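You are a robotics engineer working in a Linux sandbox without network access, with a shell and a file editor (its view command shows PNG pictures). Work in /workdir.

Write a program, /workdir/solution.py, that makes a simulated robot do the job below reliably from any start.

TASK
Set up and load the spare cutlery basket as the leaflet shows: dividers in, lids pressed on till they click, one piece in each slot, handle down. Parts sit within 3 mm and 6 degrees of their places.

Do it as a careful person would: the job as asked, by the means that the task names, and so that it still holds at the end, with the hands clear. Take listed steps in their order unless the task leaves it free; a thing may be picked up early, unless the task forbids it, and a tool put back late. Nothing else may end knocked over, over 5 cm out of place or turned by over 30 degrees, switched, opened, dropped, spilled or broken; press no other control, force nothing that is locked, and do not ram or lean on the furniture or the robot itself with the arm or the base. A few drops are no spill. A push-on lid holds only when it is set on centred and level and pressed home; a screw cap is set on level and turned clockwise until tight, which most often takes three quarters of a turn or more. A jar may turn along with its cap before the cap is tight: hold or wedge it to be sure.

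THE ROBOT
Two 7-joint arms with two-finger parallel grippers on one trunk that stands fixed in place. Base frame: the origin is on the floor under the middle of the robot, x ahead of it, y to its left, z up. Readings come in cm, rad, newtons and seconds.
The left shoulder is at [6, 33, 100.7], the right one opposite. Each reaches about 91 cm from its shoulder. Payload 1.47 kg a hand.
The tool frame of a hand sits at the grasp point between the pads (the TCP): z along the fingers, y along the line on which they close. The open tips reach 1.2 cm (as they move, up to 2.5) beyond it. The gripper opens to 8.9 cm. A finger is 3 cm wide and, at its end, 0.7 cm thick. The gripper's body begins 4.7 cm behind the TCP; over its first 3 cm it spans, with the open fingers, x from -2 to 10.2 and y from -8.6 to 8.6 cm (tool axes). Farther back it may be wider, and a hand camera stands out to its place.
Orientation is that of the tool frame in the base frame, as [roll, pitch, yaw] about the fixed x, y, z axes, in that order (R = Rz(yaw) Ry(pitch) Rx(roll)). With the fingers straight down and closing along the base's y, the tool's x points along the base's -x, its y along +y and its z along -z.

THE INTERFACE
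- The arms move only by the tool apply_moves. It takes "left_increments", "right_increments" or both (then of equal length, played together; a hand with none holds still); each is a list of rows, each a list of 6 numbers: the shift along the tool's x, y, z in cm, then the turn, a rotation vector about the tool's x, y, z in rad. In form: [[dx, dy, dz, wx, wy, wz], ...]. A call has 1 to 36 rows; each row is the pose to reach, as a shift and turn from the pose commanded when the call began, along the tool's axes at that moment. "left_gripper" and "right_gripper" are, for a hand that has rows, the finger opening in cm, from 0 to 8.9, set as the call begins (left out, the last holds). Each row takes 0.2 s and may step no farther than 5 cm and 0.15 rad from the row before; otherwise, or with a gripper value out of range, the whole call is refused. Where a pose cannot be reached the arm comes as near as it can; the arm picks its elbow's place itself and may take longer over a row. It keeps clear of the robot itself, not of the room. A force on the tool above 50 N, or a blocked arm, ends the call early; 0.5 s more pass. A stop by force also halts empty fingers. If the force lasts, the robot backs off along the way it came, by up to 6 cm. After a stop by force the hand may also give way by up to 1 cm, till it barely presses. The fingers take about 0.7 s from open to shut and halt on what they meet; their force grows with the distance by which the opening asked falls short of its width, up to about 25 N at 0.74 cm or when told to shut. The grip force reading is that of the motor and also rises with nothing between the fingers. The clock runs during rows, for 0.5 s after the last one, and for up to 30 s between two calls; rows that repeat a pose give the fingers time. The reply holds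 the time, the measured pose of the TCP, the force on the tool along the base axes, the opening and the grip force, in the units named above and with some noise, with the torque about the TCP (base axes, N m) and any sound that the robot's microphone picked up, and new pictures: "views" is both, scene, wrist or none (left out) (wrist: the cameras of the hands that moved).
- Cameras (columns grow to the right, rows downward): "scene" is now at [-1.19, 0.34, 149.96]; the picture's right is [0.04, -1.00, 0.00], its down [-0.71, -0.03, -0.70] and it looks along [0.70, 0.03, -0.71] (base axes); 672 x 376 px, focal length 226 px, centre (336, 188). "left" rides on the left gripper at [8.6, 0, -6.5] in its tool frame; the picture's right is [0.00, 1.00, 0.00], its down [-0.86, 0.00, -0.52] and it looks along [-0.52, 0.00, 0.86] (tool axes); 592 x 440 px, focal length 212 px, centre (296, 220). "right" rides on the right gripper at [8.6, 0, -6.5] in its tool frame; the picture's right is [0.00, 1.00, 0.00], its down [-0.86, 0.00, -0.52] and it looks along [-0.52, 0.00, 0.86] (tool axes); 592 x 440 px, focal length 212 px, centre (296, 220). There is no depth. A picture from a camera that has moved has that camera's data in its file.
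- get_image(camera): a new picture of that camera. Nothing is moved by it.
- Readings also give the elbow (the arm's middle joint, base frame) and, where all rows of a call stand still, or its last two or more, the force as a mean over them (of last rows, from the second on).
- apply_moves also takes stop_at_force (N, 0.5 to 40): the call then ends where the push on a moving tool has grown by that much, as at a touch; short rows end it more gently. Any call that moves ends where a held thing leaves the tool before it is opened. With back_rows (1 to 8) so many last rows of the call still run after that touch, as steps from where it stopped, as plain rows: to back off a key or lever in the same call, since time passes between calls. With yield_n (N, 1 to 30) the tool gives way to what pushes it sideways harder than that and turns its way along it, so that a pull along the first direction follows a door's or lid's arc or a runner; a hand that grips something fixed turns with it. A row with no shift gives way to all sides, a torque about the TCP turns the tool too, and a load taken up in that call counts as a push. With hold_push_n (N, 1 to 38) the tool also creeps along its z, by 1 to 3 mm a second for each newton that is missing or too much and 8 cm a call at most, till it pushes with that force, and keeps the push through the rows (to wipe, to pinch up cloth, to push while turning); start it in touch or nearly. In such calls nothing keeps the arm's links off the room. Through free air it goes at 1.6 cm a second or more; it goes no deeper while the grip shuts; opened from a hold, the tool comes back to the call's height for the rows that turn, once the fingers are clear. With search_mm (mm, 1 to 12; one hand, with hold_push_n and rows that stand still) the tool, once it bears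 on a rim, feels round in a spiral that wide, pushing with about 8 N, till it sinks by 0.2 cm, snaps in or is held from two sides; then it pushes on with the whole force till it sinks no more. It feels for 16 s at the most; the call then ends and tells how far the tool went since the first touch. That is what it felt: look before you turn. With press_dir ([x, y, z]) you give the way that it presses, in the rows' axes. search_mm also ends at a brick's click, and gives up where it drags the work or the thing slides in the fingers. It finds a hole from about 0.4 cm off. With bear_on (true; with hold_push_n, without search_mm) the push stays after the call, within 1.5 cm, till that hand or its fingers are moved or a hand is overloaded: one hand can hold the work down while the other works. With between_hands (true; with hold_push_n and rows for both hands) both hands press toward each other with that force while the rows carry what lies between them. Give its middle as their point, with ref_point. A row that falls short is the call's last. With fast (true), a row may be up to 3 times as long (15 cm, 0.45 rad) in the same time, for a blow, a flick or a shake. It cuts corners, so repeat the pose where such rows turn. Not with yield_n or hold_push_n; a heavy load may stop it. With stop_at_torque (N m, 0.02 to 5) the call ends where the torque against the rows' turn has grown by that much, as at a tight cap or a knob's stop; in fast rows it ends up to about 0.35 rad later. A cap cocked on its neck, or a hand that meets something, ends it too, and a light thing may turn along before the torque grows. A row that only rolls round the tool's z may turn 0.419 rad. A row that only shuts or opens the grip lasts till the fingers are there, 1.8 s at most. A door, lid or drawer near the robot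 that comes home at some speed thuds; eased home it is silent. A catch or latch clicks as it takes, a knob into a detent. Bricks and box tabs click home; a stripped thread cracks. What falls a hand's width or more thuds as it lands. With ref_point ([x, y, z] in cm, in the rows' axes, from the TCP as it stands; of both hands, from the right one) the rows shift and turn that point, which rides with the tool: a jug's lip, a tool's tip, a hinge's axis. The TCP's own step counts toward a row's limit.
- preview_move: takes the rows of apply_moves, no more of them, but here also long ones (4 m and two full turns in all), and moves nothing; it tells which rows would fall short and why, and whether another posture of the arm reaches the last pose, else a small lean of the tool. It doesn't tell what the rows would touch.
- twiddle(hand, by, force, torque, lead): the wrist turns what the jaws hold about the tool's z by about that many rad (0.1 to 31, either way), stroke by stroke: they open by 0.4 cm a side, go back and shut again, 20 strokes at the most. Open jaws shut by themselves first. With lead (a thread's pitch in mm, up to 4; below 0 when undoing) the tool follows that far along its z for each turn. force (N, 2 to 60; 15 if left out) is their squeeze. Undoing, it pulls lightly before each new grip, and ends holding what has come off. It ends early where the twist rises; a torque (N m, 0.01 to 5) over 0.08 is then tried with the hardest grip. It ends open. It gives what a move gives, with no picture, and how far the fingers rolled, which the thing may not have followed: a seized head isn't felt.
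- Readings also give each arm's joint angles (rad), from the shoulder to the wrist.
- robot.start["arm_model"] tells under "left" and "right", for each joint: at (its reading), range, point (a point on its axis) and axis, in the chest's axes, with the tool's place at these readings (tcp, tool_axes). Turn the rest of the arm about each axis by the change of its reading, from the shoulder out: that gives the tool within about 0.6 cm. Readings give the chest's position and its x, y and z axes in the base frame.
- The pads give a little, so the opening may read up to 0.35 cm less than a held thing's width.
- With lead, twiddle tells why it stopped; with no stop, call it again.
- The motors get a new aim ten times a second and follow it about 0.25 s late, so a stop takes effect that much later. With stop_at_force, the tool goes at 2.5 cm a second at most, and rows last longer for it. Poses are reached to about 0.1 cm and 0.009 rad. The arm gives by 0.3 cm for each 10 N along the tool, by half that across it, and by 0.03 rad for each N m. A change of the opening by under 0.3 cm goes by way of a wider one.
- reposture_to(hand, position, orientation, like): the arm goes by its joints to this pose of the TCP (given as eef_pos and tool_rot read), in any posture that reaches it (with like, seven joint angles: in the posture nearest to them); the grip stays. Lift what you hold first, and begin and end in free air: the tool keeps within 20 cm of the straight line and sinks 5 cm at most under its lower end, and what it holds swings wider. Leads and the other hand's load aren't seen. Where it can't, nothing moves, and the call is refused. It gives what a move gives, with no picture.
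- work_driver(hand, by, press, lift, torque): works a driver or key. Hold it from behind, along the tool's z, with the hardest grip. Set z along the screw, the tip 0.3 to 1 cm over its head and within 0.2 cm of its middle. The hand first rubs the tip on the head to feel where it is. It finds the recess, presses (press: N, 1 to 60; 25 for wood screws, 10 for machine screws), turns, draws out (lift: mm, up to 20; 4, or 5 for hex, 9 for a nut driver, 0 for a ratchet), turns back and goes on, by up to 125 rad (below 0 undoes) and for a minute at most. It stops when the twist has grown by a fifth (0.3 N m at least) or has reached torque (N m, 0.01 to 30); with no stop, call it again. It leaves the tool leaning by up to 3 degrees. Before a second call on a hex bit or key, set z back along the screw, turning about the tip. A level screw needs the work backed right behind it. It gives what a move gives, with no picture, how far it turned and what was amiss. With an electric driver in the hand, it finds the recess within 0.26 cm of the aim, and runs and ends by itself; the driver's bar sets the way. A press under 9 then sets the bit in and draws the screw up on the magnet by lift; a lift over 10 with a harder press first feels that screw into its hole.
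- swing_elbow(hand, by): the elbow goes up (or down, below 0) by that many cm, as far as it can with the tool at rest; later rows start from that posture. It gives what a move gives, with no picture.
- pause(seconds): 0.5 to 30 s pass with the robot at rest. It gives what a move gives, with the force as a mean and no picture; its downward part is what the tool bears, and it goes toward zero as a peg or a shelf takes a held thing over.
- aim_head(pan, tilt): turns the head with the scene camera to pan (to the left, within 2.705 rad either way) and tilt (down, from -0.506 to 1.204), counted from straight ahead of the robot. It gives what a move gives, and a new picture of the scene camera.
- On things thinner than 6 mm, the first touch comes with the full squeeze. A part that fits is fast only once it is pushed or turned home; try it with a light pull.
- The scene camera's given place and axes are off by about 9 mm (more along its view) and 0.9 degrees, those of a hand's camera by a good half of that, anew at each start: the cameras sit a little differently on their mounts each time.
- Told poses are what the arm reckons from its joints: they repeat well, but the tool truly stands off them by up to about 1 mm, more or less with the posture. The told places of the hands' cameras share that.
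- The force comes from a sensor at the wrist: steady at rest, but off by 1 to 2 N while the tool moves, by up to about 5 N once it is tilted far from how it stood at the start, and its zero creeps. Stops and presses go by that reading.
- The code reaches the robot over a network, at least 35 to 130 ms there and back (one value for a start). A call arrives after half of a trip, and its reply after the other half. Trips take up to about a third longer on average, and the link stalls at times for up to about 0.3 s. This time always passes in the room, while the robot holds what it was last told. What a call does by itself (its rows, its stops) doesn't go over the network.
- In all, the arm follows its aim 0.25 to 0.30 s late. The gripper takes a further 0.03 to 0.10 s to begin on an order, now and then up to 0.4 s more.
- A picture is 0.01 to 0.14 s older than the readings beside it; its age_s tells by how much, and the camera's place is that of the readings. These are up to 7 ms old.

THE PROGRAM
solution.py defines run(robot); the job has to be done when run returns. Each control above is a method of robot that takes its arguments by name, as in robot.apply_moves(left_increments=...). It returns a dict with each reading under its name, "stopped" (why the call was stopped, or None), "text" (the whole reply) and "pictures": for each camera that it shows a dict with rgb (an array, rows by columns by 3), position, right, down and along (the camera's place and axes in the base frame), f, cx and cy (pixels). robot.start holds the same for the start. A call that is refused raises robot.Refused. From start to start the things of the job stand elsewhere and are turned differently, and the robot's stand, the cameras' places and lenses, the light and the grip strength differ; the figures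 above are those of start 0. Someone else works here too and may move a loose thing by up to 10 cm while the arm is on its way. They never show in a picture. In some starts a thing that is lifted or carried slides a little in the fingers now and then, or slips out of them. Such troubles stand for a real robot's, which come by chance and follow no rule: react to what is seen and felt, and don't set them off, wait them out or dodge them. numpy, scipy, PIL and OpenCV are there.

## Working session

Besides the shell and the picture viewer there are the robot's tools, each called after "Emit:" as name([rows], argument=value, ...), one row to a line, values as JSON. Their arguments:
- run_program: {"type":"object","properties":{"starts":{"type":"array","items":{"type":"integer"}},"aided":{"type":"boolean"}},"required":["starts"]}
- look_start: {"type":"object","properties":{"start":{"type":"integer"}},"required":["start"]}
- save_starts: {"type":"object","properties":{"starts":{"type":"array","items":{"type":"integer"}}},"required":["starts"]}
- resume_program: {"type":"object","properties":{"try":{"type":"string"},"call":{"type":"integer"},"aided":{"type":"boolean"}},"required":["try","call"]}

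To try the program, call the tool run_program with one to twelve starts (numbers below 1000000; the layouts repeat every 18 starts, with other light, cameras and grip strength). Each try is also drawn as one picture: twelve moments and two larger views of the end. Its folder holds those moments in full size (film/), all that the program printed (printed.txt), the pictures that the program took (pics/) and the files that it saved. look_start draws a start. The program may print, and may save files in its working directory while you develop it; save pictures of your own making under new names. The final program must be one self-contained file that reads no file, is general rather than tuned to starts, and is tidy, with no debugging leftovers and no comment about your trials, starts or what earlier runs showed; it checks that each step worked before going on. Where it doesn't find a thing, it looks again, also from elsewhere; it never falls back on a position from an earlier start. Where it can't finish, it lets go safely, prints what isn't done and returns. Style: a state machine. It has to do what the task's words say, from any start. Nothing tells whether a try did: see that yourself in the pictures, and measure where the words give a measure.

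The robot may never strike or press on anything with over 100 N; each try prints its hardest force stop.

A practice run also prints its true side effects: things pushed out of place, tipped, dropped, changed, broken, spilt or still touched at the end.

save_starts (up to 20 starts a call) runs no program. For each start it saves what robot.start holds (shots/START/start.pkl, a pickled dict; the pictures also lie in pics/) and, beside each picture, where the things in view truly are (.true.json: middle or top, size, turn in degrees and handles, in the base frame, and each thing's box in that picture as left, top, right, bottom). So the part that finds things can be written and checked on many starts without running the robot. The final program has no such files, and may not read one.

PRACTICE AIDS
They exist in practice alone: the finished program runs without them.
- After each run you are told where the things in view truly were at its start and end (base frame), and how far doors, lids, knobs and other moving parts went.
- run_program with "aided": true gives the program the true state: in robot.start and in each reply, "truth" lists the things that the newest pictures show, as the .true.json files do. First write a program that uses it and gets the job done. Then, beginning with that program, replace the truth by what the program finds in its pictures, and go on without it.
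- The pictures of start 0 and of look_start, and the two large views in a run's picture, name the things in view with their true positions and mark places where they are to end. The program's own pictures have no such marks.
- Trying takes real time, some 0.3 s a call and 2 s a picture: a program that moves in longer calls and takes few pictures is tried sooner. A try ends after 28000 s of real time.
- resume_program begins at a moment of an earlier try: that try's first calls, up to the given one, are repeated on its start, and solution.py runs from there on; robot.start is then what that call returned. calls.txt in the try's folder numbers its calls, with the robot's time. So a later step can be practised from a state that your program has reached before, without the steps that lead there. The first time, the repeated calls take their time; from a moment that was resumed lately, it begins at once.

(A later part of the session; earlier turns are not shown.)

```bash
cd /workdir; cat src/c_vision.py
```

```text
# ---------------------------------------------------------------- seeing

# Weights of red, green and blue that bring a colour out against the brown mat and the wood.
TINTS = {"grey": (-0.5, 0, 1), "blue": (-0.5, 0, 0.5), "red": (0.45, -1, 0.55), "yellow": (-0.45, 1, -0.55),
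         "green": (-0.45, 1, -0.55), "orange": (0.5, 0, -0.5)}
# The middle and half width of a colour's hues (degrees), and its least saturation.
HUES = {"blue": (224, 26, 0.30), "red": (-3, 15, 0.28), "yellow": (52, 16, 0.55), "green": (122, 44, 0.20)}

# A part's pose, and the share of its edges in view that the picture bears out.
Fit = namedtuple("Fit", "pose share")


class View:
    """A picture of a hand camera, with the camera's and the tool's pose."""

    def __init__(self, picture, tool, opening, correction):
        axes = np.array([picture["right"], picture["down"], picture["along"]], float).T
        self.told = pose_of(picture["position"], Rotation.from_matrix(axes).as_matrix())
        self.camera, self.tool = self.told @ correction, tool
        self.focal, self.centre = picture["f"], np.array([picture["cx"], picture["cy"]]) - 0.5
        rgb = np.asarray(picture["rgb"], np.float32)
        self.rgb = cv2.GaussianBlur(rgb, (0, 0), 0.7)
        self.sharp = cv2.cvtColor(self.rgb, cv2.COLOR_RGB2YCrCb)
        self.hand = boxes_at(tool, [one for one in hand_boxes(opening) if one.pose[0, 3] < 2], 0.15)

    def project(self, points, camera=None):
        local = placed(inverse(self.camera if camera is None else camera), points)
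        return local[..., :2] / np.maximum(local[..., 2:], 0.01) * self.focal + self.centre

    def on_level(self, pixels, z):
        """Where the rays through some pixels meet the level z."""
        rays = np.c_[(pixels - self.centre) / self.focal, np.ones(len(pixels))] @ self.camera[:3, :3].T
        return self.camera[:3, 3] + rays * (z - self.camera[2, 3]) / np.minimum(rays[:, 2:], -1e-3)

    def shows(self, points, boxes=(), camera=None):
        """Which points are in the picture, with neither the hand nor these boxes before them."""
        camera = self.camera if camera is None else camera
        pixels = self.project(points, camera)
        inside = (pixels > 3).all(1) & (pixels < np.array(self.rgb.shape[1::-1]) - 4).all(1)
        return inside & ~hidden(camera[:3, 3], points, self.hand + list(boxes))

    def tint(self, name):
        return self.rgb @ np.array(TINTS[name], np.float32)

    def tint_at(self, name, points):
        return sample(self.tint(name), self.project(points)[None])[0]

    def coloured(self, name):
        """The pixels that have a handle's colour."""
        middle, width, least = HUES[name]
        red, green, blue = cv2.split(self.rgb)
        hue = np.degrees(np.arctan2(3 ** 0.5 * (green - blue), 2 * red - green - blue))
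        saturation = np.ptp(self.rgb, axis=2) / (self.rgb.max(2) + 10)
        amount = self.tint(name) * ((np.abs((hue - middle + 180) % 360 - 180) < width) & (saturation > least))
        return amount > np.maximum(0.35 * cv2.dilate(amount, np.ones((9, 9))), 11)


def sample(image, pixels):
    pixels = pixels.astype(np.float32)
    return cv2.remap(image, pixels[..., 0], pixels[..., 1], cv2.INTER_CUBIC, borderMode=cv2.BORDER_REPLICATE)


def drops_across(image, pixels, normals, reach):
    """Offsets along each normal, in quarter pixels, and by how much the image falls there."""
    offsets = np.arange(-reach - 0.5, reach + 0.51, 0.25)
    line = pixels[:, None] + offsets[:, None] * normals[:, None]
    sideways = (normals[:, ::-1] * (0.7, -0.7))[:, None]
    profile = (sample(image, line - sideways) + sample(image, line) + sample(image, line + sideways)) / 3
    return offsets[2:-2], profile[:, :-4] - profile[:, 4:]


def lock_on(image, pixels, normals, reach):
    """Offsets along the normals for the shift, turn and scale that best lay the edges on the image."""
    offsets, drops = drops_across(image, pixels, normals, 2 * reach)
    drops = np.clip(cv2.GaussianBlur(drops, (0, 0), sigmaX=3, sigmaY=0.01), -4, 12)
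    arms = pixels - pixels.mean(0)
    arms /= np.sqrt((arms ** 2).sum(1).mean())
    effects = np.c_[normals, (arms[:, ::-1] * (1, -1) * normals).sum(1), (arms * normals).sum(1)]
    best, size = np.zeros(4), reach
    for count in (2 * int(reach / 1.5) + 1, 7):
        wide, narrow = np.linspace(-size, size, count), np.linspace(-size, size, 7) * (0.4 if size > 2 else 1)
        tries = best + np.stack(np.meshgrid(wide, wide, narrow, narrow), -1).reshape(-1, 4)
        columns = np.clip(np.rint((tries @ effects.T - offsets[0]) * 4).astype(int), 0, len(offsets) - 1)
        scores = drops[np.arange(len(pixels)), columns].mean(1) - 0.02 * np.linalg.norm(tries, axis=1)
        best, size = tries[scores.argmax()], 1.5
    return effects @ best


def match_edges(view, camera, pose, kind, screens, reach):
    """Look for a part's edges in a picture: widely by its colour, or closely by sharp contrast.

    Gives the points found (part's frame), their pixels and normals, and how many were looked for.
    """
    edges = kind.edges(placed(inverse(pose), camera[:3, 3]))

    def seen(points):
        return view.project(placed(pose, points), camera)

    pixels = seen(edges.points)
    normals = unit(seen(edges.points + 0.01 * edges.along) - pixels)[:, ::-1] * (1, -1)
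    normals *= np.sign(((seen(edges.points + 0.01 * edges.out) - pixels) * normals).sum(1))[:, None]
    beside = placed(pose, edges.points + 0.08 * edges.out + (0, 0, 0.03))
    own = boxes_at(pose, kind.boxes) if kind.tint == "grey" else []
    usable = view.shows(beside, list(screens) + own, camera)
    wall = ((seen(edges.points - edges.wall[:, None] * (0, 0, 1)) - pixels) * normals).sum(1)
    if reach < 2:
        usable &= (wall < 0.4) | (wall > 2.5)
    points, pixels, normals = edges.points[usable], pixels[usable], normals[usable]
    if len(points) < 12:
        return points[:0], pixels[:0], normals[:0], len(edges.points)
    if reach < 2:
        offsets, drops = drops_across(view.sharp, pixels, normals, reach)
        strength, least = np.linalg.norm(drops, axis=2), 4.0
    else:
        tint = view.tint(kind.tint)
        pixels = pixels + normals * lock_on(tint, pixels, normals, reach)[:, None]
        offsets, strength = drops_across(tint, pixels, normals, 2.0)
        least = 2.5
    peak = strength[:, 1:-1].argmax(1) + 1
    before, top, after = (strength[np.arange(len(peak)), peak + step] for step in (-1, 0, 1))
    found = (top >= before) & (top >= after) & (top > least)
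    offset = offsets[peak] + 0.125 * (before - after) / np.minimum(before - 2 * top + after, -1e-6)
    return points[found], (pixels + normals * offset[:, None])[found], normals[found], len(points)


def fit_edges(views, arrange, kind, spread, screens, reach, start=0.0):
    """Find the numbers for which a part's edges lie on those in the pictures.

    arrange(view, numbers) gives the camera's and the part's pose; spread is how far each number may
    lie from zero.  Gives the numbers and, for each view, the share of the edge points that agree.
    """
    scaled = start / spread
    for radius in (reach, 3.0, 1.6, 1.3):
        matches = [match_edges(view, *arrange(view, scaled * spread), kind, screens, radius) for view in views]
        weight = 0.13 * np.sqrt(sum(len(match[0]) for match in matches) / len(views) + 1)

        def misses(values):
            gaps = []
            for view, (points, pixels, normals, _) in zip(views, matches):
                camera, pose = arrange(view, values * spread)
                gaps.append(((view.project(placed(pose, points), camera) - pixels) * normals).sum(1))
            return gaps

        def softened(values):
            gaps = np.concatenate(misses(values))
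            return np.r_[gaps / (1 + (gaps / 0.4) ** 2) ** 0.25, weight * values]

        scaled = least_squares(softened, scaled, max_nfev=25).x
    shares = [(np.abs(gaps) < 0.9).sum() / match[3] for gaps, match in zip(misses(scaled), matches)]
    return scaled * spread, shares


def in_radians(spread):
    return np.r_[spread[:3], np.radians(spread[3:])]


def refine(views, pose, kind, spread, screens=(), reach=8.0, pivot=np.eye(4)):
    """Fit a part's pose to some pictures; spread is in cm and degrees, along the pivot's axes in the part."""
    def arrange(view, numbers):
        return view.camera, pose @ pivot @ nudge(numbers) @ inverse(pivot)

    numbers, shares = fit_edges(views, arrange, kind, in_radians(spread), screens, reach)
    return Fit(arrange(views[0], numbers)[1], np.mean(shares))


def surest(fits):
    return max(fits, key=lambda fit: fit.share, default=Fit(None, 0.0))


def match_piece(views, pose, piece, pivot, spans, screens=(), head=True):
    """Try all slides and tilts of a piece in its upright plane; gives the pose that best fits the colours.

    spans are the most that it may have gone along its length, out of its face, and round the pivot.
    """
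    ticks = [size * np.arange(-round(span / size), round(span / size) + 1) for span, size in zip(spans, (0.15, 0.2, 1))]
    steps = np.stack(np.meshgrid(*ticks), -1).reshape(-1, 3)
    poses = pose @ pivot @ nudges(steps * (1, 1, np.pi / 180) @ np.eye(6)[[0, 2, 4]]) @ inverse(pivot)
    scores = -np.linalg.norm(steps * (1.0, 2.0, 0.15), axis=1)
    for view in views:
        handle = piece.edges(placed(inverse(pose), view.camera[:3, 3]))
        for tint, edges in [(piece.tint, handle), (piece.tint, piece.rivets)] + [("grey", piece.head.rim)] * head:
            usable = view.shows(placed(pose, edges.points), screens)
            if usable.any():
                image, points, out = view.tint(tint), edges.points[usable], 0.17 * edges.out[usable]
                inner, outer = (sample(image, view.project(placed_by_each(poses, side)))
                                for side in (points - out, points + out))
                scores += np.clip((inner - outer) / max(np.percentile(inner - outer, 99), 10), -0.3, 1).sum(1)
    return poses[scores.argmax()]


def lying_pose(view, pose, piece):
    """A piece's pose from close above; its size tells whether it lies on its rails, the mat or the table."""
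    pose, middle = levelled(pose, pose[2, 3]), shift(piece.handle / 2)
    eye = placed(inverse(pose), view.camera[:3, 3])
    pose = match_piece([view], pose, piece, middle @ turn("x", -np.degrees(eye[1] / eye[2])), (1.4, 2.4, 0))
    return refine([view], pose, piece, (0.1, 0.3, 0.05, 0.01, 0.01, 1), reach=4.0, pivot=middle).pose


def twist_of(view, pose, piece):
    """By how many degrees a piece is turned about its length, from the slant of its handle's end."""
    xs, ys = np.arange(-0.45, 0.6, 0.02), np.linspace(-0.45, 0.45, 11)
    face = np.stack(np.meshgrid(xs, ys, [piece.half_thickness], indexing="ij"), -1)[:, :, 0]
    colour = sample(view.tint(piece.tint), view.project(placed(pose, face)))
    off, on = colour[:5].mean(0), colour[-8:].mean(0)
    lengths = 0.02 * np.clip(1.6 * (colour - off) / np.maximum(on - off, 1) - 0.3, 0, 1).sum(0)
    eye = placed(inverse(pose), view.camera[:3, 3])
    return np.degrees(np.polyfit(ys, lengths, 1)[0] * eye[2] / eye[0])


def calibrate(views, basket):
    """How a camera truly sits on its mount, and the basket's pose, from several views of the rim.

    In each posture the hand may also stand a little off its readings.  The camera's place along its
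    view is the least sure, so the fit begins from several.
    """
    def arrange(view, numbers):
        astray = shift(*numbers[12:].reshape(-1, 3)[views.index(view)])
        return astray @ view.told @ nudge(numbers), basket @ nudge(numbers[6:])

    spread = np.r_[in_radians((0.7, 0.7, 1.2, 1, 1, 1)), in_radians((0.7, 0.7, 0.02, 0.01, 0.01, 1)),
                   np.full(3 * len(views), 0.07)]
    results = []
    for along in (0.0, -1.5, -3.0, 1.5):
        numbers, shares = along * np.eye(len(spread))[2], [0.0]
        for count in range(1, len(views) + 1):
            reach = 18.0 if count == 1 else 10.0
            numbers, shares = fit_edges(views[:count], arrange, BASKET, spread, (), reach, numbers)
        results.append((nudge(numbers), Fit(basket @ nudge(numbers[6:]), min(shares))))
    return max(results, key=lambda result: result[1].share)


def scan(view, kind, centre, size, headings):
    """Where a grey part's pattern lies in a stretch of the table, as (likeness, pose), best first."""
    cell = 0.15 if kind is DIVIDER else 0.25
    xs, ys = (middle + np.arange(-half, half, cell) for middle, half in zip(centre, size))
    points = np.stack([*np.meshgrid(xs, ys, indexing="ij"), np.full((len(xs), len(ys)), MAT_Z + kind.top)], -1)
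    coarse = points[::3, ::3]
    open_to_view = view.shows(coarse.reshape(-1, 3)).reshape(coarse.shape[:2]).astype(np.float32)
    mask = cv2.resize(open_to_view, points.shape[1::-1], interpolation=cv2.INTER_NEAREST)
    image = sample(view.tint("grey"), view.project(points)) * mask
    across, along = np.meshgrid(*[np.arange(-15, 15.01, cell)] * 2)
    best, best_heading = np.full(image.shape, -1.0), np.zeros(image.shape)

    def summed(picture, kernel):
        return cv2.filter2D(picture, -1, kernel, borderType=cv2.BORDER_CONSTANT)

    for degrees in headings:
        cos, sin = np.cos(np.radians(degrees)), np.sin(np.radians(degrees))
        signs = kind.pattern(cos * along + sin * across, cos * across - sin * along)
        border = int(min(np.argwhere(signs).min(), len(signs) - 1 - np.argwhere(signs).max()))
        signs = signs[border:len(signs) - border, border:len(signs) - border]
        means, spreads, cover = [], 0.0, 1.0
        for kernel in ((signs > 0), (signs < 0)):
            kernel = (kernel / kernel.sum()).astype(np.float32)
            seen = np.maximum(summed(mask, kernel), 1e-3)
            means.append(summed(image, kernel) / seen)
            spreads = spreads + np.maximum(summed(image ** 2, kernel) / seen - means[-1] ** 2, 0)
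            cover = np.minimum(cover, seen)
        contrast = means[0] - means[1]
        likeness = np.where(cover > 0.6, contrast / np.sqrt(contrast ** 2 + 2 * spreads + 100), -1)
        best_heading[likeness > best] = degrees
        best = np.maximum(best, likeness)
    peaks = np.argwhere((best > 0.4) & (best == cv2.dilate(best, np.ones((int(3 / cell) + 1,) * 2))))
    found = [(best[i, j], shift(xs[i], ys[j], MAT_Z) @ turn("z", best_heading[i, j])) for i, j in peaks]
    return sorted(found, key=lambda one: -one[0])


def guess_baskets(view, centre):
    """Rough poses that the basket may have, each with y toward the end that looks more orange."""
    handle = [(x, y, 6.9) for x in (-1.5, 0, 1.5) for y in np.arange(13.4, 15.3, 0.3)]
    return [max((pose, pose @ turn("z", 180)),
                key=lambda one: np.percentile(view.tint_at("orange", placed(one, handle)), 80))
            for likeness, pose in scan(view, BASKET, centre, (30, 45), range(-88, 92, 4))[:3] if likeness > 0.5]


def find_handles(view, piece):
    """Rough poses of the pieces of one kind that lie on the table, by the colour of their handles."""
    z = MAT_Z + piece.on_rails
    count, labels = cv2.connectedComponents(view.coloured(piece.tint).astype(np.uint8))
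    poses = []
    for label in 1 + np.flatnonzero(np.bincount(labels.ravel(), minlength=count)[1:] > 60):
        points = view.on_level(np.argwhere(labels == label)[:, ::-1].astype(float), z)[:, :2]
        along, across = np.linalg.eigh(np.cov(points.T))[1].T[::-1]
        (start, end), (left, right) = (np.percentile(points @ axis, (0.5, 99.5)) for axis in (along, across))
        if 0.8 < (end - start) / piece.handle < 1.2 and 0.7 < right - left < 2.6:
            middle = along * (start + end) / 2 + across * (left + right) / 2
            poses.append(shift(*middle, z) @ turn("z", np.degrees(np.arctan2(along[1], along[0])))
                         @ shift(-piece.handle / 2))
    return poses


def head_likeness(view, piece, pose, screens):
    """How much greyer the place of the head is than the table just beside it."""
    def greyness(across):
        lengths = np.linspace(piece.handle + 0.4, piece.head_at, 16)
        points = placed(pose, [(x, side * across, 0) for x in lengths for side in (1, -1)])
        red, _, blue = sample(view.rgb, view.project(points)[None])[0].T
        return np.where(view.shows(points, screens), (blue - red) / (blue + red + 20), np.nan)

    gain = greyness(0.12) - greyness(piece.head.width / 2 + 0.5)
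    return np.nanmedian(gain) if np.isfinite(gain).sum() > 8 else 0.04


def has_colour(view, kind, pose):
    """Whether the top face of a part at this pose has the part's colour."""
    if kind in PIECES:
        face = placed(pose, [(x, 0, kind.half_thickness) for x in (1, 3.5, 5, 6, 8.5)])
        return np.median(view.tint_at(kind.tint, face)) > 8
    face = placed(pose, [(x, 0, kind.top) for x in (-4.5, -2.2, -1.2, 1.2, 2.2, 4.5)])
    red, _, blue = np.median(sample(view.rgb, view.project(face)[None])[0], axis=0)
    return 0.85 * red - 6 < blue < 1.45 * red + 10


def stands_out(view, piece, pose):
    """Whether a piece's handle shows above the grey lid: by its own colour, or in shadow by any pure one."""
    face = placed(pose, [(MOUTH + x, y, piece.half_thickness) for x in (0.5, 0.75, 1.0) for y in (-0.3, 0, 0.3)])
    rgb = sample(view.rgb, view.project(face)[None])[0]
    return np.median(np.ptp(rgb, axis=1) / (rgb.max(1) + 15) + view.tint_at(piece.tint, face) / 50) > 0.6


def find_parts(view, kind, centre, size, screens, expected=None):
    """The poses of the loose parts of one kind in a stretch of the table, the surest first.

    Only a close look, at a part that is expected there, tells its height and how it tilts.
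    """
    hints, free = ([], 0.1) if expected is None else ([expected], 1.0)
    fits = []
    if kind in PIECES:
        for pose in find_handles(view, kind) + hints:
            fit = refine([view], pose, kind, (1, 1, 0.6 * free, 2 * free, 3 * free, 5), screens, 5.0,
                         shift(kind.handle / 2))
            both = (fit.pose, fit.pose @ shift(kind.handle) @ turn("z", 180))
            fits.append(Fit(max(both, key=lambda one: head_likeness(view, kind, one, screens)), fit.share))
    else:
        step, spread = (6, (1, 1, 0.5, 3, 3, 6)) if kind is LID else (3, (1, 1, 0.05, 0.1, 0.3, 3))
        guesses = scan(view, kind, centre, size, range(0, 180, step))[:12]
        for pose in [pose for likeness, pose in guesses if likeness > 0.75] + hints:
            if clearance(placed(pose, [(0, 0, 1)]), screens) > 2.5:
                fits.append(refine([view], pose, kind, spread, screens, 4.0))
    poses, least = [], 0.3 if kind in PIECES else 0.85 if kind is DIVIDER and expected is None else 0.6
    for pose, share in sorted(fits, key=lambda fit: -fit.share):
        middle = placed(pose, [kind.boxes[0].pose[:3, 3]])
        taken = [one for other in poses for one in boxes_at(other, kind.boxes)]
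        inside = (np.abs(middle[0, :2] - centre) < size).all()
        if share > least and inside and has_colour(view, kind, pose) and clearance(middle, screens + taken) > 0.5:
            poses.append(pose)
    return poses



def stray_grey(view, known, table):
    """A picture a third the size: 1 for grey that no known box explains, -1 for bare table, 0 if unsure."""
    rows, columns = np.mgrid[1:view.rgb.shape[0]:3, 1:view.rgb.shape[1]:3]
    points = view.on_level(np.c_[columns.ravel(), rows.ravel()], MAT_Z - 1)
    bare = within(*placed(inverse(table.pose), points).T[:2], *table.half[:2])
    bare[bare] = ~hidden(view.camera[:3, 3], points[bare], view.hand + boxes_at(np.eye(4), known, 0.25))
    bare = bare.reshape(rows.shape)
    bare[[0, -1]] = bare[:, [0, -1]] = False
    red, _, blue = cv2.split(view.rgb[rows, columns])
    blueness = np.log((blue + 8) / (red + 8))
    usual = np.percentile(blueness[bare], 35) if bare.any() else 0.0
    return (np.clip((blueness - usual - 0.27) / 0.1, -1, 1) * bare).astype(np.float32)


def stray_spots(views, known, table):
    """The places on the table with the most grey that no known box explains, the likeliest first."""
    xs, ys = (np.arange(-half, half, 0.5) for half in table.half[:2])
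    points = placed(table.pose, np.stack([*np.meshgrid(xs, ys, indexing="ij"), np.ones((len(xs), len(ys)))], -1))
    grey = np.max([sample(stray_grey(view, known, table), (view.project(points) - 1) / 3) for view in views], 0)
    amount = cv2.GaussianBlur(cv2.erode(np.maximum(grey, 0), np.ones((2, 2))), (0, 0), 6)
    peaks = np.argwhere((amount > 0.02) & (amount == cv2.dilate(amount, np.ones((21, 21)))))
    return [points[i, j] for i, j in sorted(peaks, key=lambda peak: -amount[tuple(peak)])]


def match_plate(views, guesses, kind, spread, known, table):
    """The pose, near one of the guesses, at which a grey part's plate best covers the stray grey."""
    plate, random = kind.boxes[0], np.random.default_rng(0)
    across = plate.half.argmin()
    ticks = [[0.0] if axis == across else np.linspace(-0.93, 0.93, 9) * half for axis, half in enumerate(plate.half)]
    face = np.stack(np.meshgrid(*ticks), -1).reshape(-1, 3)
    images, poses = [stray_grey(view, known, table) for view in views], np.array(guesses) @ plate.pose
    for size in np.geomspace(1, 0.05, 14):
        steps = random.normal(size=(2000, 6)) * in_radians(spread) * size
        poses = np.concatenate([poses, poses[random.integers(len(poses), size=len(steps))] @ nudges(steps)])
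        points, scores = placed_by_each(poses, face), 0.0
        for view, image in zip(views, images):
            facing = np.abs((unit(view.camera[:3, 3] - poses[:, :3, 3]) * poses[:, :3, across]).sum(1))
            scores = scores + (facing + 0.1) * sample(image, (view.project(points) - 1) / 3).mean(1)
        poses = poses[np.argsort(-scores)[:int(150 * size)]]
    return poses[0] @ inverse(plate.pose)


def mesh_contrast(views, pose, screens):
    """How much the places of a divider's holes differ from the bars beside them."""
    contrasts = []
    for view in views:
        sight = unit(placed(inverse(pose @ DIVIDER.boxes[0].pose), view.camera[:3, 3]))
        holes = DIVIDER.holes + (0, 0.2 * np.sign(sight[1]), 0)
        if abs(sight[1]) > 0.45:
            row = np.array([placed(pose, holes + (x, 0, 0)) for x in (0, -0.4, 0.4)])
            hole, *bars = sample(view.sharp[..., 0], view.project(row))
            contrasts += list((np.abs(2 * hole - sum(bars)) / (sum(bars) + 20))[view.shows(row[0], screens)])
    return np.median(contrasts) if len(contrasts) > 20 else 0.0


def find_fallen(views, kind, spot, known, table):
    """The pose of a divider or lid that lies or leans anyhow near a spot, or None."""
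    plate, most = kind.boxes[0], 90 if kind is DIVIDER else 45
    tilts = [turn("z", way) @ turn("x", roll) for way in range(0, 180, 15) for roll in range(-most, most, 15)]
    guesses = [shift(*spot[:2], MAT_Z + 0.5 + np.abs(tilt[2, :3]) @ plate.half) @ tilt @ inverse(plate.pose)
               for tilt in tilts]
    pose = match_plate(views, guesses, kind, (2, 1.5, 1.5, 12, 8, 12), known, table)
    shape = PLATE if kind is DIVIDER else kind
    pose, share = refine(views, pose, shape, (0.5, 0.5, 0.5, 5, 5, 5), known, 6.0, plate.pose)
    if kind is LID:
        return pose if share > 0.6 else None
    pose = max((pose, pose @ DIVIDER.upside_down), key=lambda one: mesh_contrast(views, one, known))
    return pose if share > 0.4 and mesh_contrast(views, pose, known) > 0.05 else None
```

```bash
cd /workdir; cat src/d_arm.py
```

```text
# ---------------------------------------------------------------- moving

class Trouble(Exception):
    """A step did not go as planned."""


class Refusal(Trouble):
    """The robot would not or could not make a move."""


class NoWay(Trouble):
    """No move was found that serves."""


class Displaced(Trouble):
    """The basket is not where it was."""


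class Part:
    """One part: its kind, and its pose on the table or, while it is held, in the tool frame."""

    def __init__(self, kind, pose):
        self.kind, self.pose = kind, pose

    @property
    def fallen(self):
        return self.pose[2, 2] < np.cos(np.radians(14))

    def boxes(self, frame=np.eye(4), margin=0.0):
        return boxes_at(frame @ self.pose, self.kind.boxes, margin)


class Linkage:
    """An arm's joints: where they put the tool, and which angles suit a pose best."""

    # The easy range of each joint, the strain per radian beyond it, and the strain per radian within.
    EASY = np.array([(-1.4, -0.9, -1.0, 1.15, -1.5, -0.9, -2.5), (1.4, 1.3, 1.0, 2.7, 1.5, 1.8, 2.5)])
    BEYOND = np.array((1.0, 1.0, 1.0, 3.3, 1.0, 2.0, 3.0))
    WITHIN = np.array((0.05, 0.05, 0.45, 0.0, 0.3, 0.05, 0.1))
    SEEDS = np.array([(0, 0.3, 0, 1.7, swivel, bend, roll) for swivel, bend in ((0, 1), (1.3, 0.6), (-1.3, 0.6))
                      for roll in (-2, 0, 2)], float)

    def __init__(self, model, chest):
        self.rest, self.limits = np.array(model["at"]), np.array(model["range"]).T + ((0.12,), (-0.12,))
        self.limits[0, 3] = 0.7
        self.points = placed(chest, model["point"])
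        self.axes = unit(np.array(model["axis"])) @ chest[:3, :3].T
        self.tool = chest @ pose_of(model["tcp"], np.transpose(model["tool_axes"]))
        self.wall_y = -np.inf

    def forward(self, angles):
        """For each row of angles: the tool's pose, and each joint's point and axis."""
        frames, points, axes = np.tile(np.eye(4), (len(angles), 1, 1)), [], []
        for point, axis, change in zip(self.points, self.axes, (angles - self.rest).T):
            points.append(frames[:, :3, :3] @ point + frames[:, :3, 3])
            axes.append(frames[:, :3, :3] @ axis)
            joint = np.tile(np.eye(4), (len(angles), 1, 1))
            joint[:, :3, :3] = Rotation.from_rotvec(change[:, None] * axis).as_matrix()
            joint[:, :3, 3] = point - joint[:, :3, :3] @ point
            frames = frames @ joint
        return frames @ self.tool, np.stack(points, 1), np.stack(axes, 1)

    def wall_room(self, points, axes):
        """How far the elbow, the forearm's bulge and the wrist keep from the wall on the right."""
        return np.min([points[:, 3, 1] - 7, (points - 7.5 * axes)[:, 5, 1] - 6.5, points[:, 6, 1] - 5], 0) - self.wall_y

    def solve(self, goals, angles, ease=(3.0,) * 22):
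        """From these angles on, reach each goal, easing the joints on the way; gives angles and strains.

        Strain also comes of being near the wall, or near a posture in which the joints line up.
        """
        for weight in (*ease, *[0.003] * 8):
            tools, points, axes = self.forward(angles)
            twist = Rotation.from_matrix(goals[:, :3, :3] @ tools[:, :3, :3].transpose(0, 2, 1)).as_rotvec()
            miss = np.c_[goals[:, :3, 3] - tools[:, :3, 3], 20 * twist]
            effect = np.concatenate([np.cross(axes, tools[:, None, :3, 3] - points), 20 * axes], 2)
            beyond = angles - np.clip(angles, *self.EASY)
            slope = self.BEYOND ** 2 * beyond + self.WITHIN ** 2 * angles
            stiffness = weight * (self.BEYOND ** 2 * (beyond != 0) + self.WITHIN ** 2) + 1
            step = np.linalg.solve(effect @ effect.transpose(0, 2, 1) + stiffness[:, None] * np.eye(7),
                                   effect @ miss[..., None] - weight * slope[..., None])[..., 0]
            angles = np.clip(angles + step / np.maximum(np.abs(step).max(1, keepdims=True) / 0.4, 1), *self.limits)
        strains = (((self.BEYOND * beyond) ** 2 + (self.WITHIN * angles) ** 2).sum(1)
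                   + 1.5 * np.maximum(1 - np.linalg.svd(effect, compute_uv=False)[:, -1] / 3, 0) ** 2
                   + 6 * np.maximum(1 - self.wall_room(points, axes) / 4, 0) ** 2)
        return angles, np.where(np.linalg.norm(miss, axis=1) < 0.15, strains, np.inf)

    def postures(self, goals):
        """For each goal, the angles and strains of the postures that the seeds lead to."""
        angles, strains = self.solve(np.repeat(goals, len(self.SEEDS), 0), np.tile(self.SEEDS, (len(goals), 1)))
        return angles.reshape(len(goals), -1, 7), strains.reshape(len(goals), -1)

    def strains(self, goals):
        """How hard each goal is to reach: about 0 if easy, over 2 if awkward, infinite if out of reach."""
        return self.postures(goals)[1].min(1)

    def swings(self, first, last, count):
        """That many swings from one posture to another, each ending on the straight line between them.

        Gives each one's last pose and angles, and the tool's way; nothing if the tool would stray far.
        """
        angles = np.linspace(first, last, count + 1)
        poses = self.forward(angles)[0]
        poses[:, :3, 3] = np.linspace(poses[0, :3, 3], poses[-1, :3, 3], count + 1)
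        angles, strains = self.solve(poses, angles, ease=(0.003,) * 6)
        ways = [self.forward(np.linspace(*pair, 24 // count + 1)) for pair in zip(angles, angles[1:])]
        for tools, *joints in ways:
            places, room = tools[:, :3, 3], self.wall_room(*joints)
            astray = np.linalg.norm(places - np.linspace(places[0], places[-1], len(places)), axis=1).max()
            sinks = places[:, 2].min() < places[[0, -1], 2].min() - 4
            if astray > 16 or sinks or room.min() < min(room[0], 1.0) or np.isinf(strains[1:]).any():
                return [], []
        return list(zip(poses[1:], angles[1:])), np.concatenate([way[0] for way in ways])


class Link:
    """The robot's controls, and the newest readings."""

    def __init__(self, robot):
        self.robot, self.readings = robot, dict(robot.start)

    def call(self, control, **arguments):
        try:
            reply = getattr(self.robot, control)(**arguments)
        except self.robot.Refused as refusal:
            raise Refusal(f"{control} was refused: {refusal}") from None
        self.readings.update(reply)
        return reply


class Arm:
    """One arm, with its camera and what it holds."""

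    # How far to rise before a swing, to sink after it, and to draw back toward the robot for it.
    DETOURS = ((0, 0, 0), (0, 5, 0), (5, 0, 0), (5, 5, 0), (10, 0, 0), (10, 5, 0), (5, 10, 0), (10, 10, 0), (10, 5, 6),
               (10, 10, 6), (16, 5, 0), (16, 10, 0), (16, 10, 10), (22, 10, 0), (22, 18, 0), (22, 18, 10),
               (22, 22, 16))

    def __init__(self, link, side):
        readings = link.readings
        self.link, self.side, self.sign = link, side, 1 if side == "left" else -1
        self.linkage = Linkage(readings["arm_model"][side],
                               pose_of(readings["chest position"], np.transpose(readings["chest axes"])))
        self.correction, self.load, self.grip, self.heard = np.eye(4), None, None, ""
        self.scatter = np.zeros(3)

    def reading(self, name):
        return np.array(self.link.readings[f"{self.side}_{name}"], float)

    @property
    def pose(self):
        return pose_of(self.reading("eef_pos"), Rotation.from_euler("xyz", self.reading("tool_rot")).as_matrix())

    @property
    def opening(self):
        return float(self.reading("gripper_width"))

    @property
    def aim(self):
        """The pose last commanded, from which rows count: the tool stands a little off it."""
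        return shift(*-self.scatter) @ self.pose

    def boxes(self):
        """The hand and what it holds, in the tool frame."""
        return hand_boxes(self.opening) + (self.load.boxes() if self.load else [])

    def holding_at(self, pose):
        """The tool's pose that brings the load to this pose."""
        return pose @ inverse(self.load.pose)

    def pads(self):
        """The place between the pads, in the load's frame: there it slides and tilts most easily."""
        return shift(*placed(inverse(self.load.pose), (0, 0, 1.5)))

    def sight_load(self, views, spread, screens=(), reach=10.0, shape=None):
        """Measure how the load, or that shape of it, sits in the fingers."""
        kind = self.load.kind
        fit = refine(views, self.pose @ self.load.pose, shape or kind, spread, screens, reach, self.pads())
        if fit.share < 0.35:
            raise Trouble(f"the {kind.name} does not sit in the fingers as it should")
        self.load.pose = inverse(self.pose) @ fit.pose

    def match_load(self, views, spans, screens=(), head=True):
        """Find how far a piece has slid and tilted in the fingers."""
        pose = match_piece(views, self.pose @ self.load.pose, self.load.kind, self.pads(), spans, screens, head)
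        self.load.pose = inverse(self.pose) @ pose

    def sight_hanging(self, view):
        """Measure how a piece hangs from its head.  A small twist is hard to tell, so little of it is believed."""
        self.match_load([view], (1.2, 0, 14), head=False)
        self.sight_load([view], (0.03, 0.1, 0.05, 0.01, 1, 2), reach=6.0)
        twist = twist_of(view, self.pose @ self.load.pose, self.load.kind)
        self.load.pose = self.load.pose @ turn("x", np.clip(twist ** 3 / (twist ** 2 + 9), -12, 12))

    def feel_load(self, lower, view):
        """The load's origin hangs that much lower than it seemed, on the same line of sight."""
        pose = self.pose @ self.load.pose
        sight = (pose - self.pose @ inverse(view.tool) @ view.camera)[:3, 3]
        self.load.pose = inverse(self.pose) @ shift(*sight * -lower / sight[2]) @ pose

    def look(self):
        picture = self.link.call("get_image", camera=self.side)["pictures"][self.side]
        return View(picture, self.pose, self.opening, self.correction)

    def order(self, control, goal, **arguments):
        """Give an order that moves the arm to a goal; tells whether a touch ended it."""
        moving = apart(self.pose, goal)[0] > 0.3
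        reply = self.link.call(control, **arguments)
        miss = self.pose[:3, 3] - goal[:3, 3]
        self.scatter = 0.65 * miss * (np.linalg.norm(miss) < 0.2)
        self.heard += reply["text"]
        lost = "left the tool" in reply["text"]
        if self.load and (self.opening < 0.15 or lost and f"({self.side} hand)" in reply["text"]):
            self.load = None
            raise Trouble("the part slipped out of the fingers")
        if "out of reach" in reply["text"]:
            raise Refusal(f"the {self.side} arm fell short")
        if moving and (lost or reply["stopped"] and "stop_at_force" not in arguments):
            raise Trouble(f"the {self.side} arm was stopped: {reply['stopped']}")
        return bool(reply["stopped"])

    def move(self, *legs, grip=None, limit=None):
        """Go straight to each (pose, cm per row) in turn; tells whether a touch of limit N ended it."""
        waypoints = [self.aim]
        for goal, pace in legs:
            start, step = waypoints[-1], step_between(waypoints[-1], goal)
            count = int(np.ceil(max(np.linalg.norm(step[:3]) / pace, np.linalg.norm(step[3:]) / 0.1) - 1e-3))
            waypoints += [start @ nudge(step * (index + 1) / count) for index in range(count)]
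        waypoints = waypoints[1:] + waypoints[-1:]
        options = {"stop_at_force": limit} if limit else {}
        if grip is not None:
            options[f"{self.side}_gripper"] = grip
        for first in range(0, len(waypoints), 36):
            rows = waypoints[first:first + 36]
            options[f"{self.side}_increments"] = [step_between(self.aim, pose).tolist() for pose in rows]
            if self.order("apply_moves", rows[-1], **options):
                return True
        return False

    def open(self, opening):
        self.load = None
        if abs(self.opening - opening) > 0.3:
            self.move(grip=opening)

    def close(self, load, grip):
        self.move(grip=0.0)
        if not max(grip.width - 0.4, 0.2) < self.opening < grip.width + 0.3:
            raise Trouble(f"the fingers did not get hold of the {load.kind.name}")
        self.load, self.grip = load, grip

    def back_off(self):
        """Let go of anything but the load, and rise till the hand and the load are well above the lids."""
        self.move(grip=0.0 if self.load else min(self.opening + 1.2, 8.8))
        lowest = placed(self.pose, skin(self.boxes()))[:, 2].min()
        rise = MAT_Z + BASKET.top + (4 if self.load else 9) - lowest
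        if rise > 0:
            self.move((raised(self.pose, rise), 2))

    def travel(self, goal, obstacles):
        """Swing by the joints to a pose, in shorter swings if the robot will not make a long one."""
        try:
            self.follow(*self.route(goal, obstacles, (1, 3)))
        except Refusal:
            self.follow(*self.route(goal, obstacles, (3,)))

    def follow(self, before, swings, after):
        if before:
            self.move(*[(pose, 3.5) for pose in before])
        for pose, angles in swings:
            self.order("reposture_to", pose, hand=self.side, position=pose[:3, 3].tolist(), like=angles.tolist(),
                       orientation=Rotation.from_matrix(pose[:3, :3]).as_euler("xyz").tolist())
        if after:
            self.move(*[(pose, 3.0) for pose in after])

    def route(self, goal, obstacles, counts):
        """A free way to a pose: straight moves as far as need be, one of counts swings, and straight moves."""
        starts = np.array([shift(-back, 0, rise) @ self.pose for rise, _, back in self.DETOURS])
        ends = np.array([shift(-back / 2, 0, fall) @ goal for _, fall, back in self.DETOURS])
        now = np.tile(self.reading("joint angles"), (len(starts), 1))
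        firsts, first_strains = self.linkage.solve(starts, now, ease=(0.003,) * 6)
        choices, strains = self.linkage.postures(np.array([goal]))
        choice = np.argmin(strains[0] + 0.12 * np.abs(choices[0] - now[0]).max(1))
        lasts, last_strains = self.linkage.solve(ends, np.tile(choices[0, choice], (len(ends), 1)), ease=(3.0,) * 4)
        points = skin(self.boxes(), 1.5)

        def room(tools):
            return clearance(np.vstack([placed(tool, points) for tool in tools]), obstacles)

        for wanted, count, (index, (rise, fall, back)) in product((3.0, 1.5), counts, enumerate(self.DETOURS)):
            if np.isinf(last_strains[index]) or (rise and np.isinf(first_strains[index])):
                continue
            needed = min(wanted, room([starts[index], ends[index]]) - 0.2)
            swings, way = self.linkage.swings(firsts[index], lasts[index], count) if needed > 1.0 else ([], [])
            if swings and room(way) >= needed:
                return ([raised(starts[0], rise - back / 2), starts[index]] if rise else [],
                        swings[:-1] + [(ends[index], lasts[index])],
                        [raised(goal, fall - back / 4), goal] if fall else [])
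        raise NoWay(f"the {self.side} arm found no free way")
```

```bash
cd /workdir; cat src/e_bench.py
```

```text
# ---------------------------------------------------------------- what is known of the table

TABLE = box((25, 130), (-90, 90), (MAT_Z - 10, MAT_Z))
# In the frame of the basket as first found: where loose parts may lie, the room that the leaflet may
# take up, and the wall to the right of the table.
WORKTOP = box((-25, 10.5), (-62, 62), (-1, 1))
LEAFLET = box((10.5, 45), (-35, 35), (0, 27))
WALL = box((-90, 45), (-80, -64.5), (-70, 90))


def middle_of(part):
    return placed(part.pose, part.kind.boxes[0].pose[:3, 3])


def settled(pose):
    """A part's measured pose, taken as level unless it clearly tilts."""
    return pose if pose[2, 2] < np.cos(np.radians(3.5)) else levelled(pose, pose[2, 3])


def is_new(part, others):
    return clearance([middle_of(part)], [one for other in others for one in other.boxes()]) > 0.6


class Bench:
    """The basket, the parts that are in it and those that are loose, as last seen."""

    def __init__(self):
        self.basket = self.home = self.front = None
        self.loose, self.holders, self.stands, self.fitted = [], [], [], []

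    @property
    def worktop(self):
        return boxes_at(self.home, [WORKTOP])[0]

    def loaded_basket(self):
        return boxes_at(self.basket, BASKET.body) + [one for part in self.fitted for one in part.boxes(self.basket)]

    def obstacles(self, but=None):
        """Everything on the table but one loose part."""
        if self.basket is None:
            return [box((25, 130), (-90, 90), (MAT_Z, MAT_Z + 12))]
        loose = [one for part in self.loose if part is not but for one in part.boxes()]
        return self.holders + boxes_at(self.home, [LEAFLET, WALL]) + self.loaded_basket() + loose

    def note_loose(self, parts):
        """Take these for the loose parts; the first ones seen also tell where the stands and rails are."""
        self.loose = sorted(parts, key=lambda part: -part.pose[1, 3])
        if self.front is None:
            self.holders = [one for part in parts for one in boxes_at(settled(part.pose), part.kind.holder)]
            dividers = [part.pose[:3, 3] for part in parts if part.kind is DIVIDER]
            self.front = shift(*np.median(dividers or [placed(self.basket, (-16, 0, 0))], axis=0)[:2], MAT_Z)

    def standing(self, frame):
        """The boxes of the cutlery that stands in the basket."""
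        return [one for part in self.fitted if part.kind in PIECES for one in part.boxes(frame)]

    def fit_basket(self, view, guess, spread, screens=()):
        assembly = Assembly([(part.kind, part.pose) for part in self.fitted if part.kind not in PIECES])
        screens = list(screens) + self.standing(guess)
        return surest(refine([view], guess, assembly, spread, screens, reach, shift(z=BASKET.top)) for reach in (4, 10))

    def find_basket(self, view, centre):
        """Look for the basket all round a place; tells whether it is there."""
        guesses = guess_baskets(view, centre) + ([] if self.basket is None else [self.basket])
        pose, share = surest(self.fit_basket(view, guess, (1, 1, 0.7, 1, 1, 3)) for guess in guesses)
        if share > 0.55:
            self.basket = levelled(pose @ shift(z=BASKET.top), MAT_Z)
            self.home = self.basket if self.home is None else self.home
        return share > 0.55

    def sight_basket(self, view, screens=()):
        """The basket's pose as this picture shows it."""
        fit = self.fit_basket(view, self.basket, (0.5, 0.5, 0.15, 0.3, 0.3, 2), screens)
        if fit.share < 0.5:
            raise Displaced("the basket is not where it was")
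        self.basket = levelled(fit.pose @ shift(z=BASKET.top), MAT_Z)
        return levelled(fit.pose @ shift(z=BASKET.top), fit.pose[2, 3])

    def sight_lid(self, view, place):
        """The basket's pose, that of a lid near this place in the basket's frame, and the share seen of it."""
        basket = self.sight_basket(view, boxes_at(self.basket @ place, LID.boxes, 0.2))
        fit = refine([view], basket @ place, LID, (0.4, 0.4, 0.4, 3, 3, 3))
        return basket, inverse(basket) @ fit.pose, fit.share

    def sight_loose(self, view, part, expected):
        """A loose part's pose from close by; of poses that are the same for it, the one nearest to expected."""
        kind, centre = part.kind, middle_of(part)
        if kind is DIVIDER and part.fallen:
            fit = refine([view], expected, PLATE, (0.3, 0.15, 0.3, 1, 2, 1), self.obstacles(but=part), 6.0,
                         kind.boxes[0].pose)
            near = [fit.pose] * int(fit.share > 0.4)
        else:
            near = [pose for pose in find_parts(view, kind, centre[:2], (9, 9), self.loaded_basket(), expected)
                    if np.linalg.norm(middle_of(Part(kind, pose)) - centre) < 2]
        if not near:
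            raise Trouble(f"the {kind.name} is not where it was")
        pose = settled(lying_pose(view, near[0], kind) if kind in PIECES else near[0])
        return min((pose @ turn("z", flip) for flip in kind.flips), key=lambda one: apart(one, expected)[1])


# ---------------------------------------------------------------- planning

# Which arm takes which loose part, by which end and which of its grips; whether it only lays the part down
# to be taken anew; and else, if the other hand is to take it over, with which grip and in which pose.
Plan = namedtuple("Plan", "cost arm part flip grip relay passing", defaults=(None, None, 0, 0, False, None))


def camera_at(place, way, lean):
    """The tool's pose that puts its camera at a place, toward the heading way and leaning that way."""
    return shift(*place) @ turn("z", way) @ tool_over(0, 0, lean, depth=0) @ shift(-8.6, 0, 6.5)


def crowding(points, obstacles, wanted):
    """A cost for points that come nearer to something than wanted; infinite where they touch."""
    room = clearance(points, obstacles)
    return 3 * max(1 - room / wanted, 0) if room > 0 else np.inf


def reach_costs(arm, tools, distance):
    """The arm's greatest strain on the way to each tool pose from that far back."""
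    goals = np.array([backed(tool, distance * part) for tool in tools for part in (0, 0.5, 1)])
    return arm.linkage.strains(goals).reshape(-1, 3).max(1) if len(goals) else np.zeros(0)


def grip_costs(arm, pose, grips):
    """How well the arm can hold a part at this pose with each grip."""
    return reach_costs(arm, [pose @ grip.tool for grip in grips], 10) + [grip.dislike for grip in grips]


def approach_cost(kind, pose, grip, obstacles):
    """How close the open hand comes to other things on its way to a grip; infinite if there is no room."""
    tool = pose @ grip.tool
    if np.isinf(grip.dislike) or placed(tool, hand_skin(grip.width))[:, 2].min() < floor_under(kind, pose) - 0.05:
        return np.inf
    way = [placed(backed(tool, distance), hand_skin(grip.opening)) for distance in (-grip.sink, 3)]
    return crowding(np.vstack(way), obstacles, 0.6)


def cheapest(options, costs, aim):
    if not np.isfinite(costs).any():
        raise NoWay(f"there is no way to {aim}")
    return options[int(np.argmin(costs))]


def ways_to_take(bench, arms, part, tried):
    """Plans that only pick a part up, each with its grip; one like a tool pose already tried costs more."""
    kind, obstacles, ways = part.kind, bench.obstacles(but=part), []
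    for flip in kind.flips:
        pose = settled(part.pose) @ turn("z", flip)
        grips = kind.grips(pose)
        repeats = [sum(np.less(apart(pose @ grip.tool, tool), (1.2, 8)).all() for tool in tried) for grip in grips]
        costs = 1.5 * np.array(repeats) + [approach_cost(kind, pose, grip, obstacles) for grip in grips]
        free = np.flatnonzero(np.isfinite(costs))
        for arm in arms:
            strains = grip_costs(arm, pose, [grips[index] for index in free])
            ways += [(Plan(costs[index] + strain, arm, part, flip, index), grips[index])
                     for index, strain in zip(free, strains)]
    return sorted(ways, key=lambda way: way[0].cost)


def with_passing(plan, held, taker, placing, bench, most):
    """A plan with the cheapest hand-over added, unless that costs more than most.

    placing is the taker's cost of putting the part in with each of the last grips.
    """
    kind, giving = plan.part.kind, boxes_at(held.tool, hand_boxes(held.opening))
    costs = placing + [crowding(placed(grip.tool, hand_skin(grip.opening)), giving, 1.5) for grip in kind.last_grips()]
    cost, grip = plan.cost + costs.min(), kind.last_grips()[costs.argmin()]
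    if cost + 0.5 >= most:
        return plan._replace(cost=np.inf)
    offers = [bench.front @ offer for offer in kind.offers(taker.sign)]
    points, obstacles = skin(giving + boxes_at(grip.tool, hand_boxes(grip.opening)), 1.5), [TABLE] + bench.obstacles()
    costs = (reach_costs(plan.arm, [offer @ held.tool for offer in offers], 5)
             + reach_costs(taker, [offer @ grip.tool for offer in offers], 8)
             + [crowding(placed(offer, points), obstacles, 2.5) for offer in offers])
    return plan._replace(cost=cost + costs.min(), passing=(grip, offers[costs.argmin()]))


def plan_step(bench, arms, step, tried):
    """The cheapest plan for a step.  Parts are preferred in their order, and a fallen one before the rest."""
    kind, place, best = step.kind, bench.basket @ step.place, Plan(np.inf)
    placing = [grip_costs(arm, place, kind.last_grips()) for arm in arms]
    for index, part in enumerate(part for part in bench.loose if part.kind is kind):
        rank = index + 3 * (not part.fallen)
        for plan, grip in ways_to_take(bench, arms, part, tried) if best.cost > rank + 4 else []:
            plan, other = plan._replace(cost=plan.cost + rank), plan.arm is arms[0]
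            if plan.cost >= best.cost:
                break
            relayed = plan._replace(cost=plan.cost + np.min(placing) + (3 if kind is LID else 5), relay=True)
            if grip.last:
                direct = plan._replace(cost=plan.cost + grip_costs(plan.arm, place, [grip])[0])
            else:
                direct = with_passing(plan, grip, arms[other], placing[other], bench, min(best.cost, relayed.cost))
            best = min(best, direct, relayed, key=lambda one: one.cost)
    if np.isinf(best.cost):
        raise NoWay(f"there is no way to take a {kind.name}")
    return best
```

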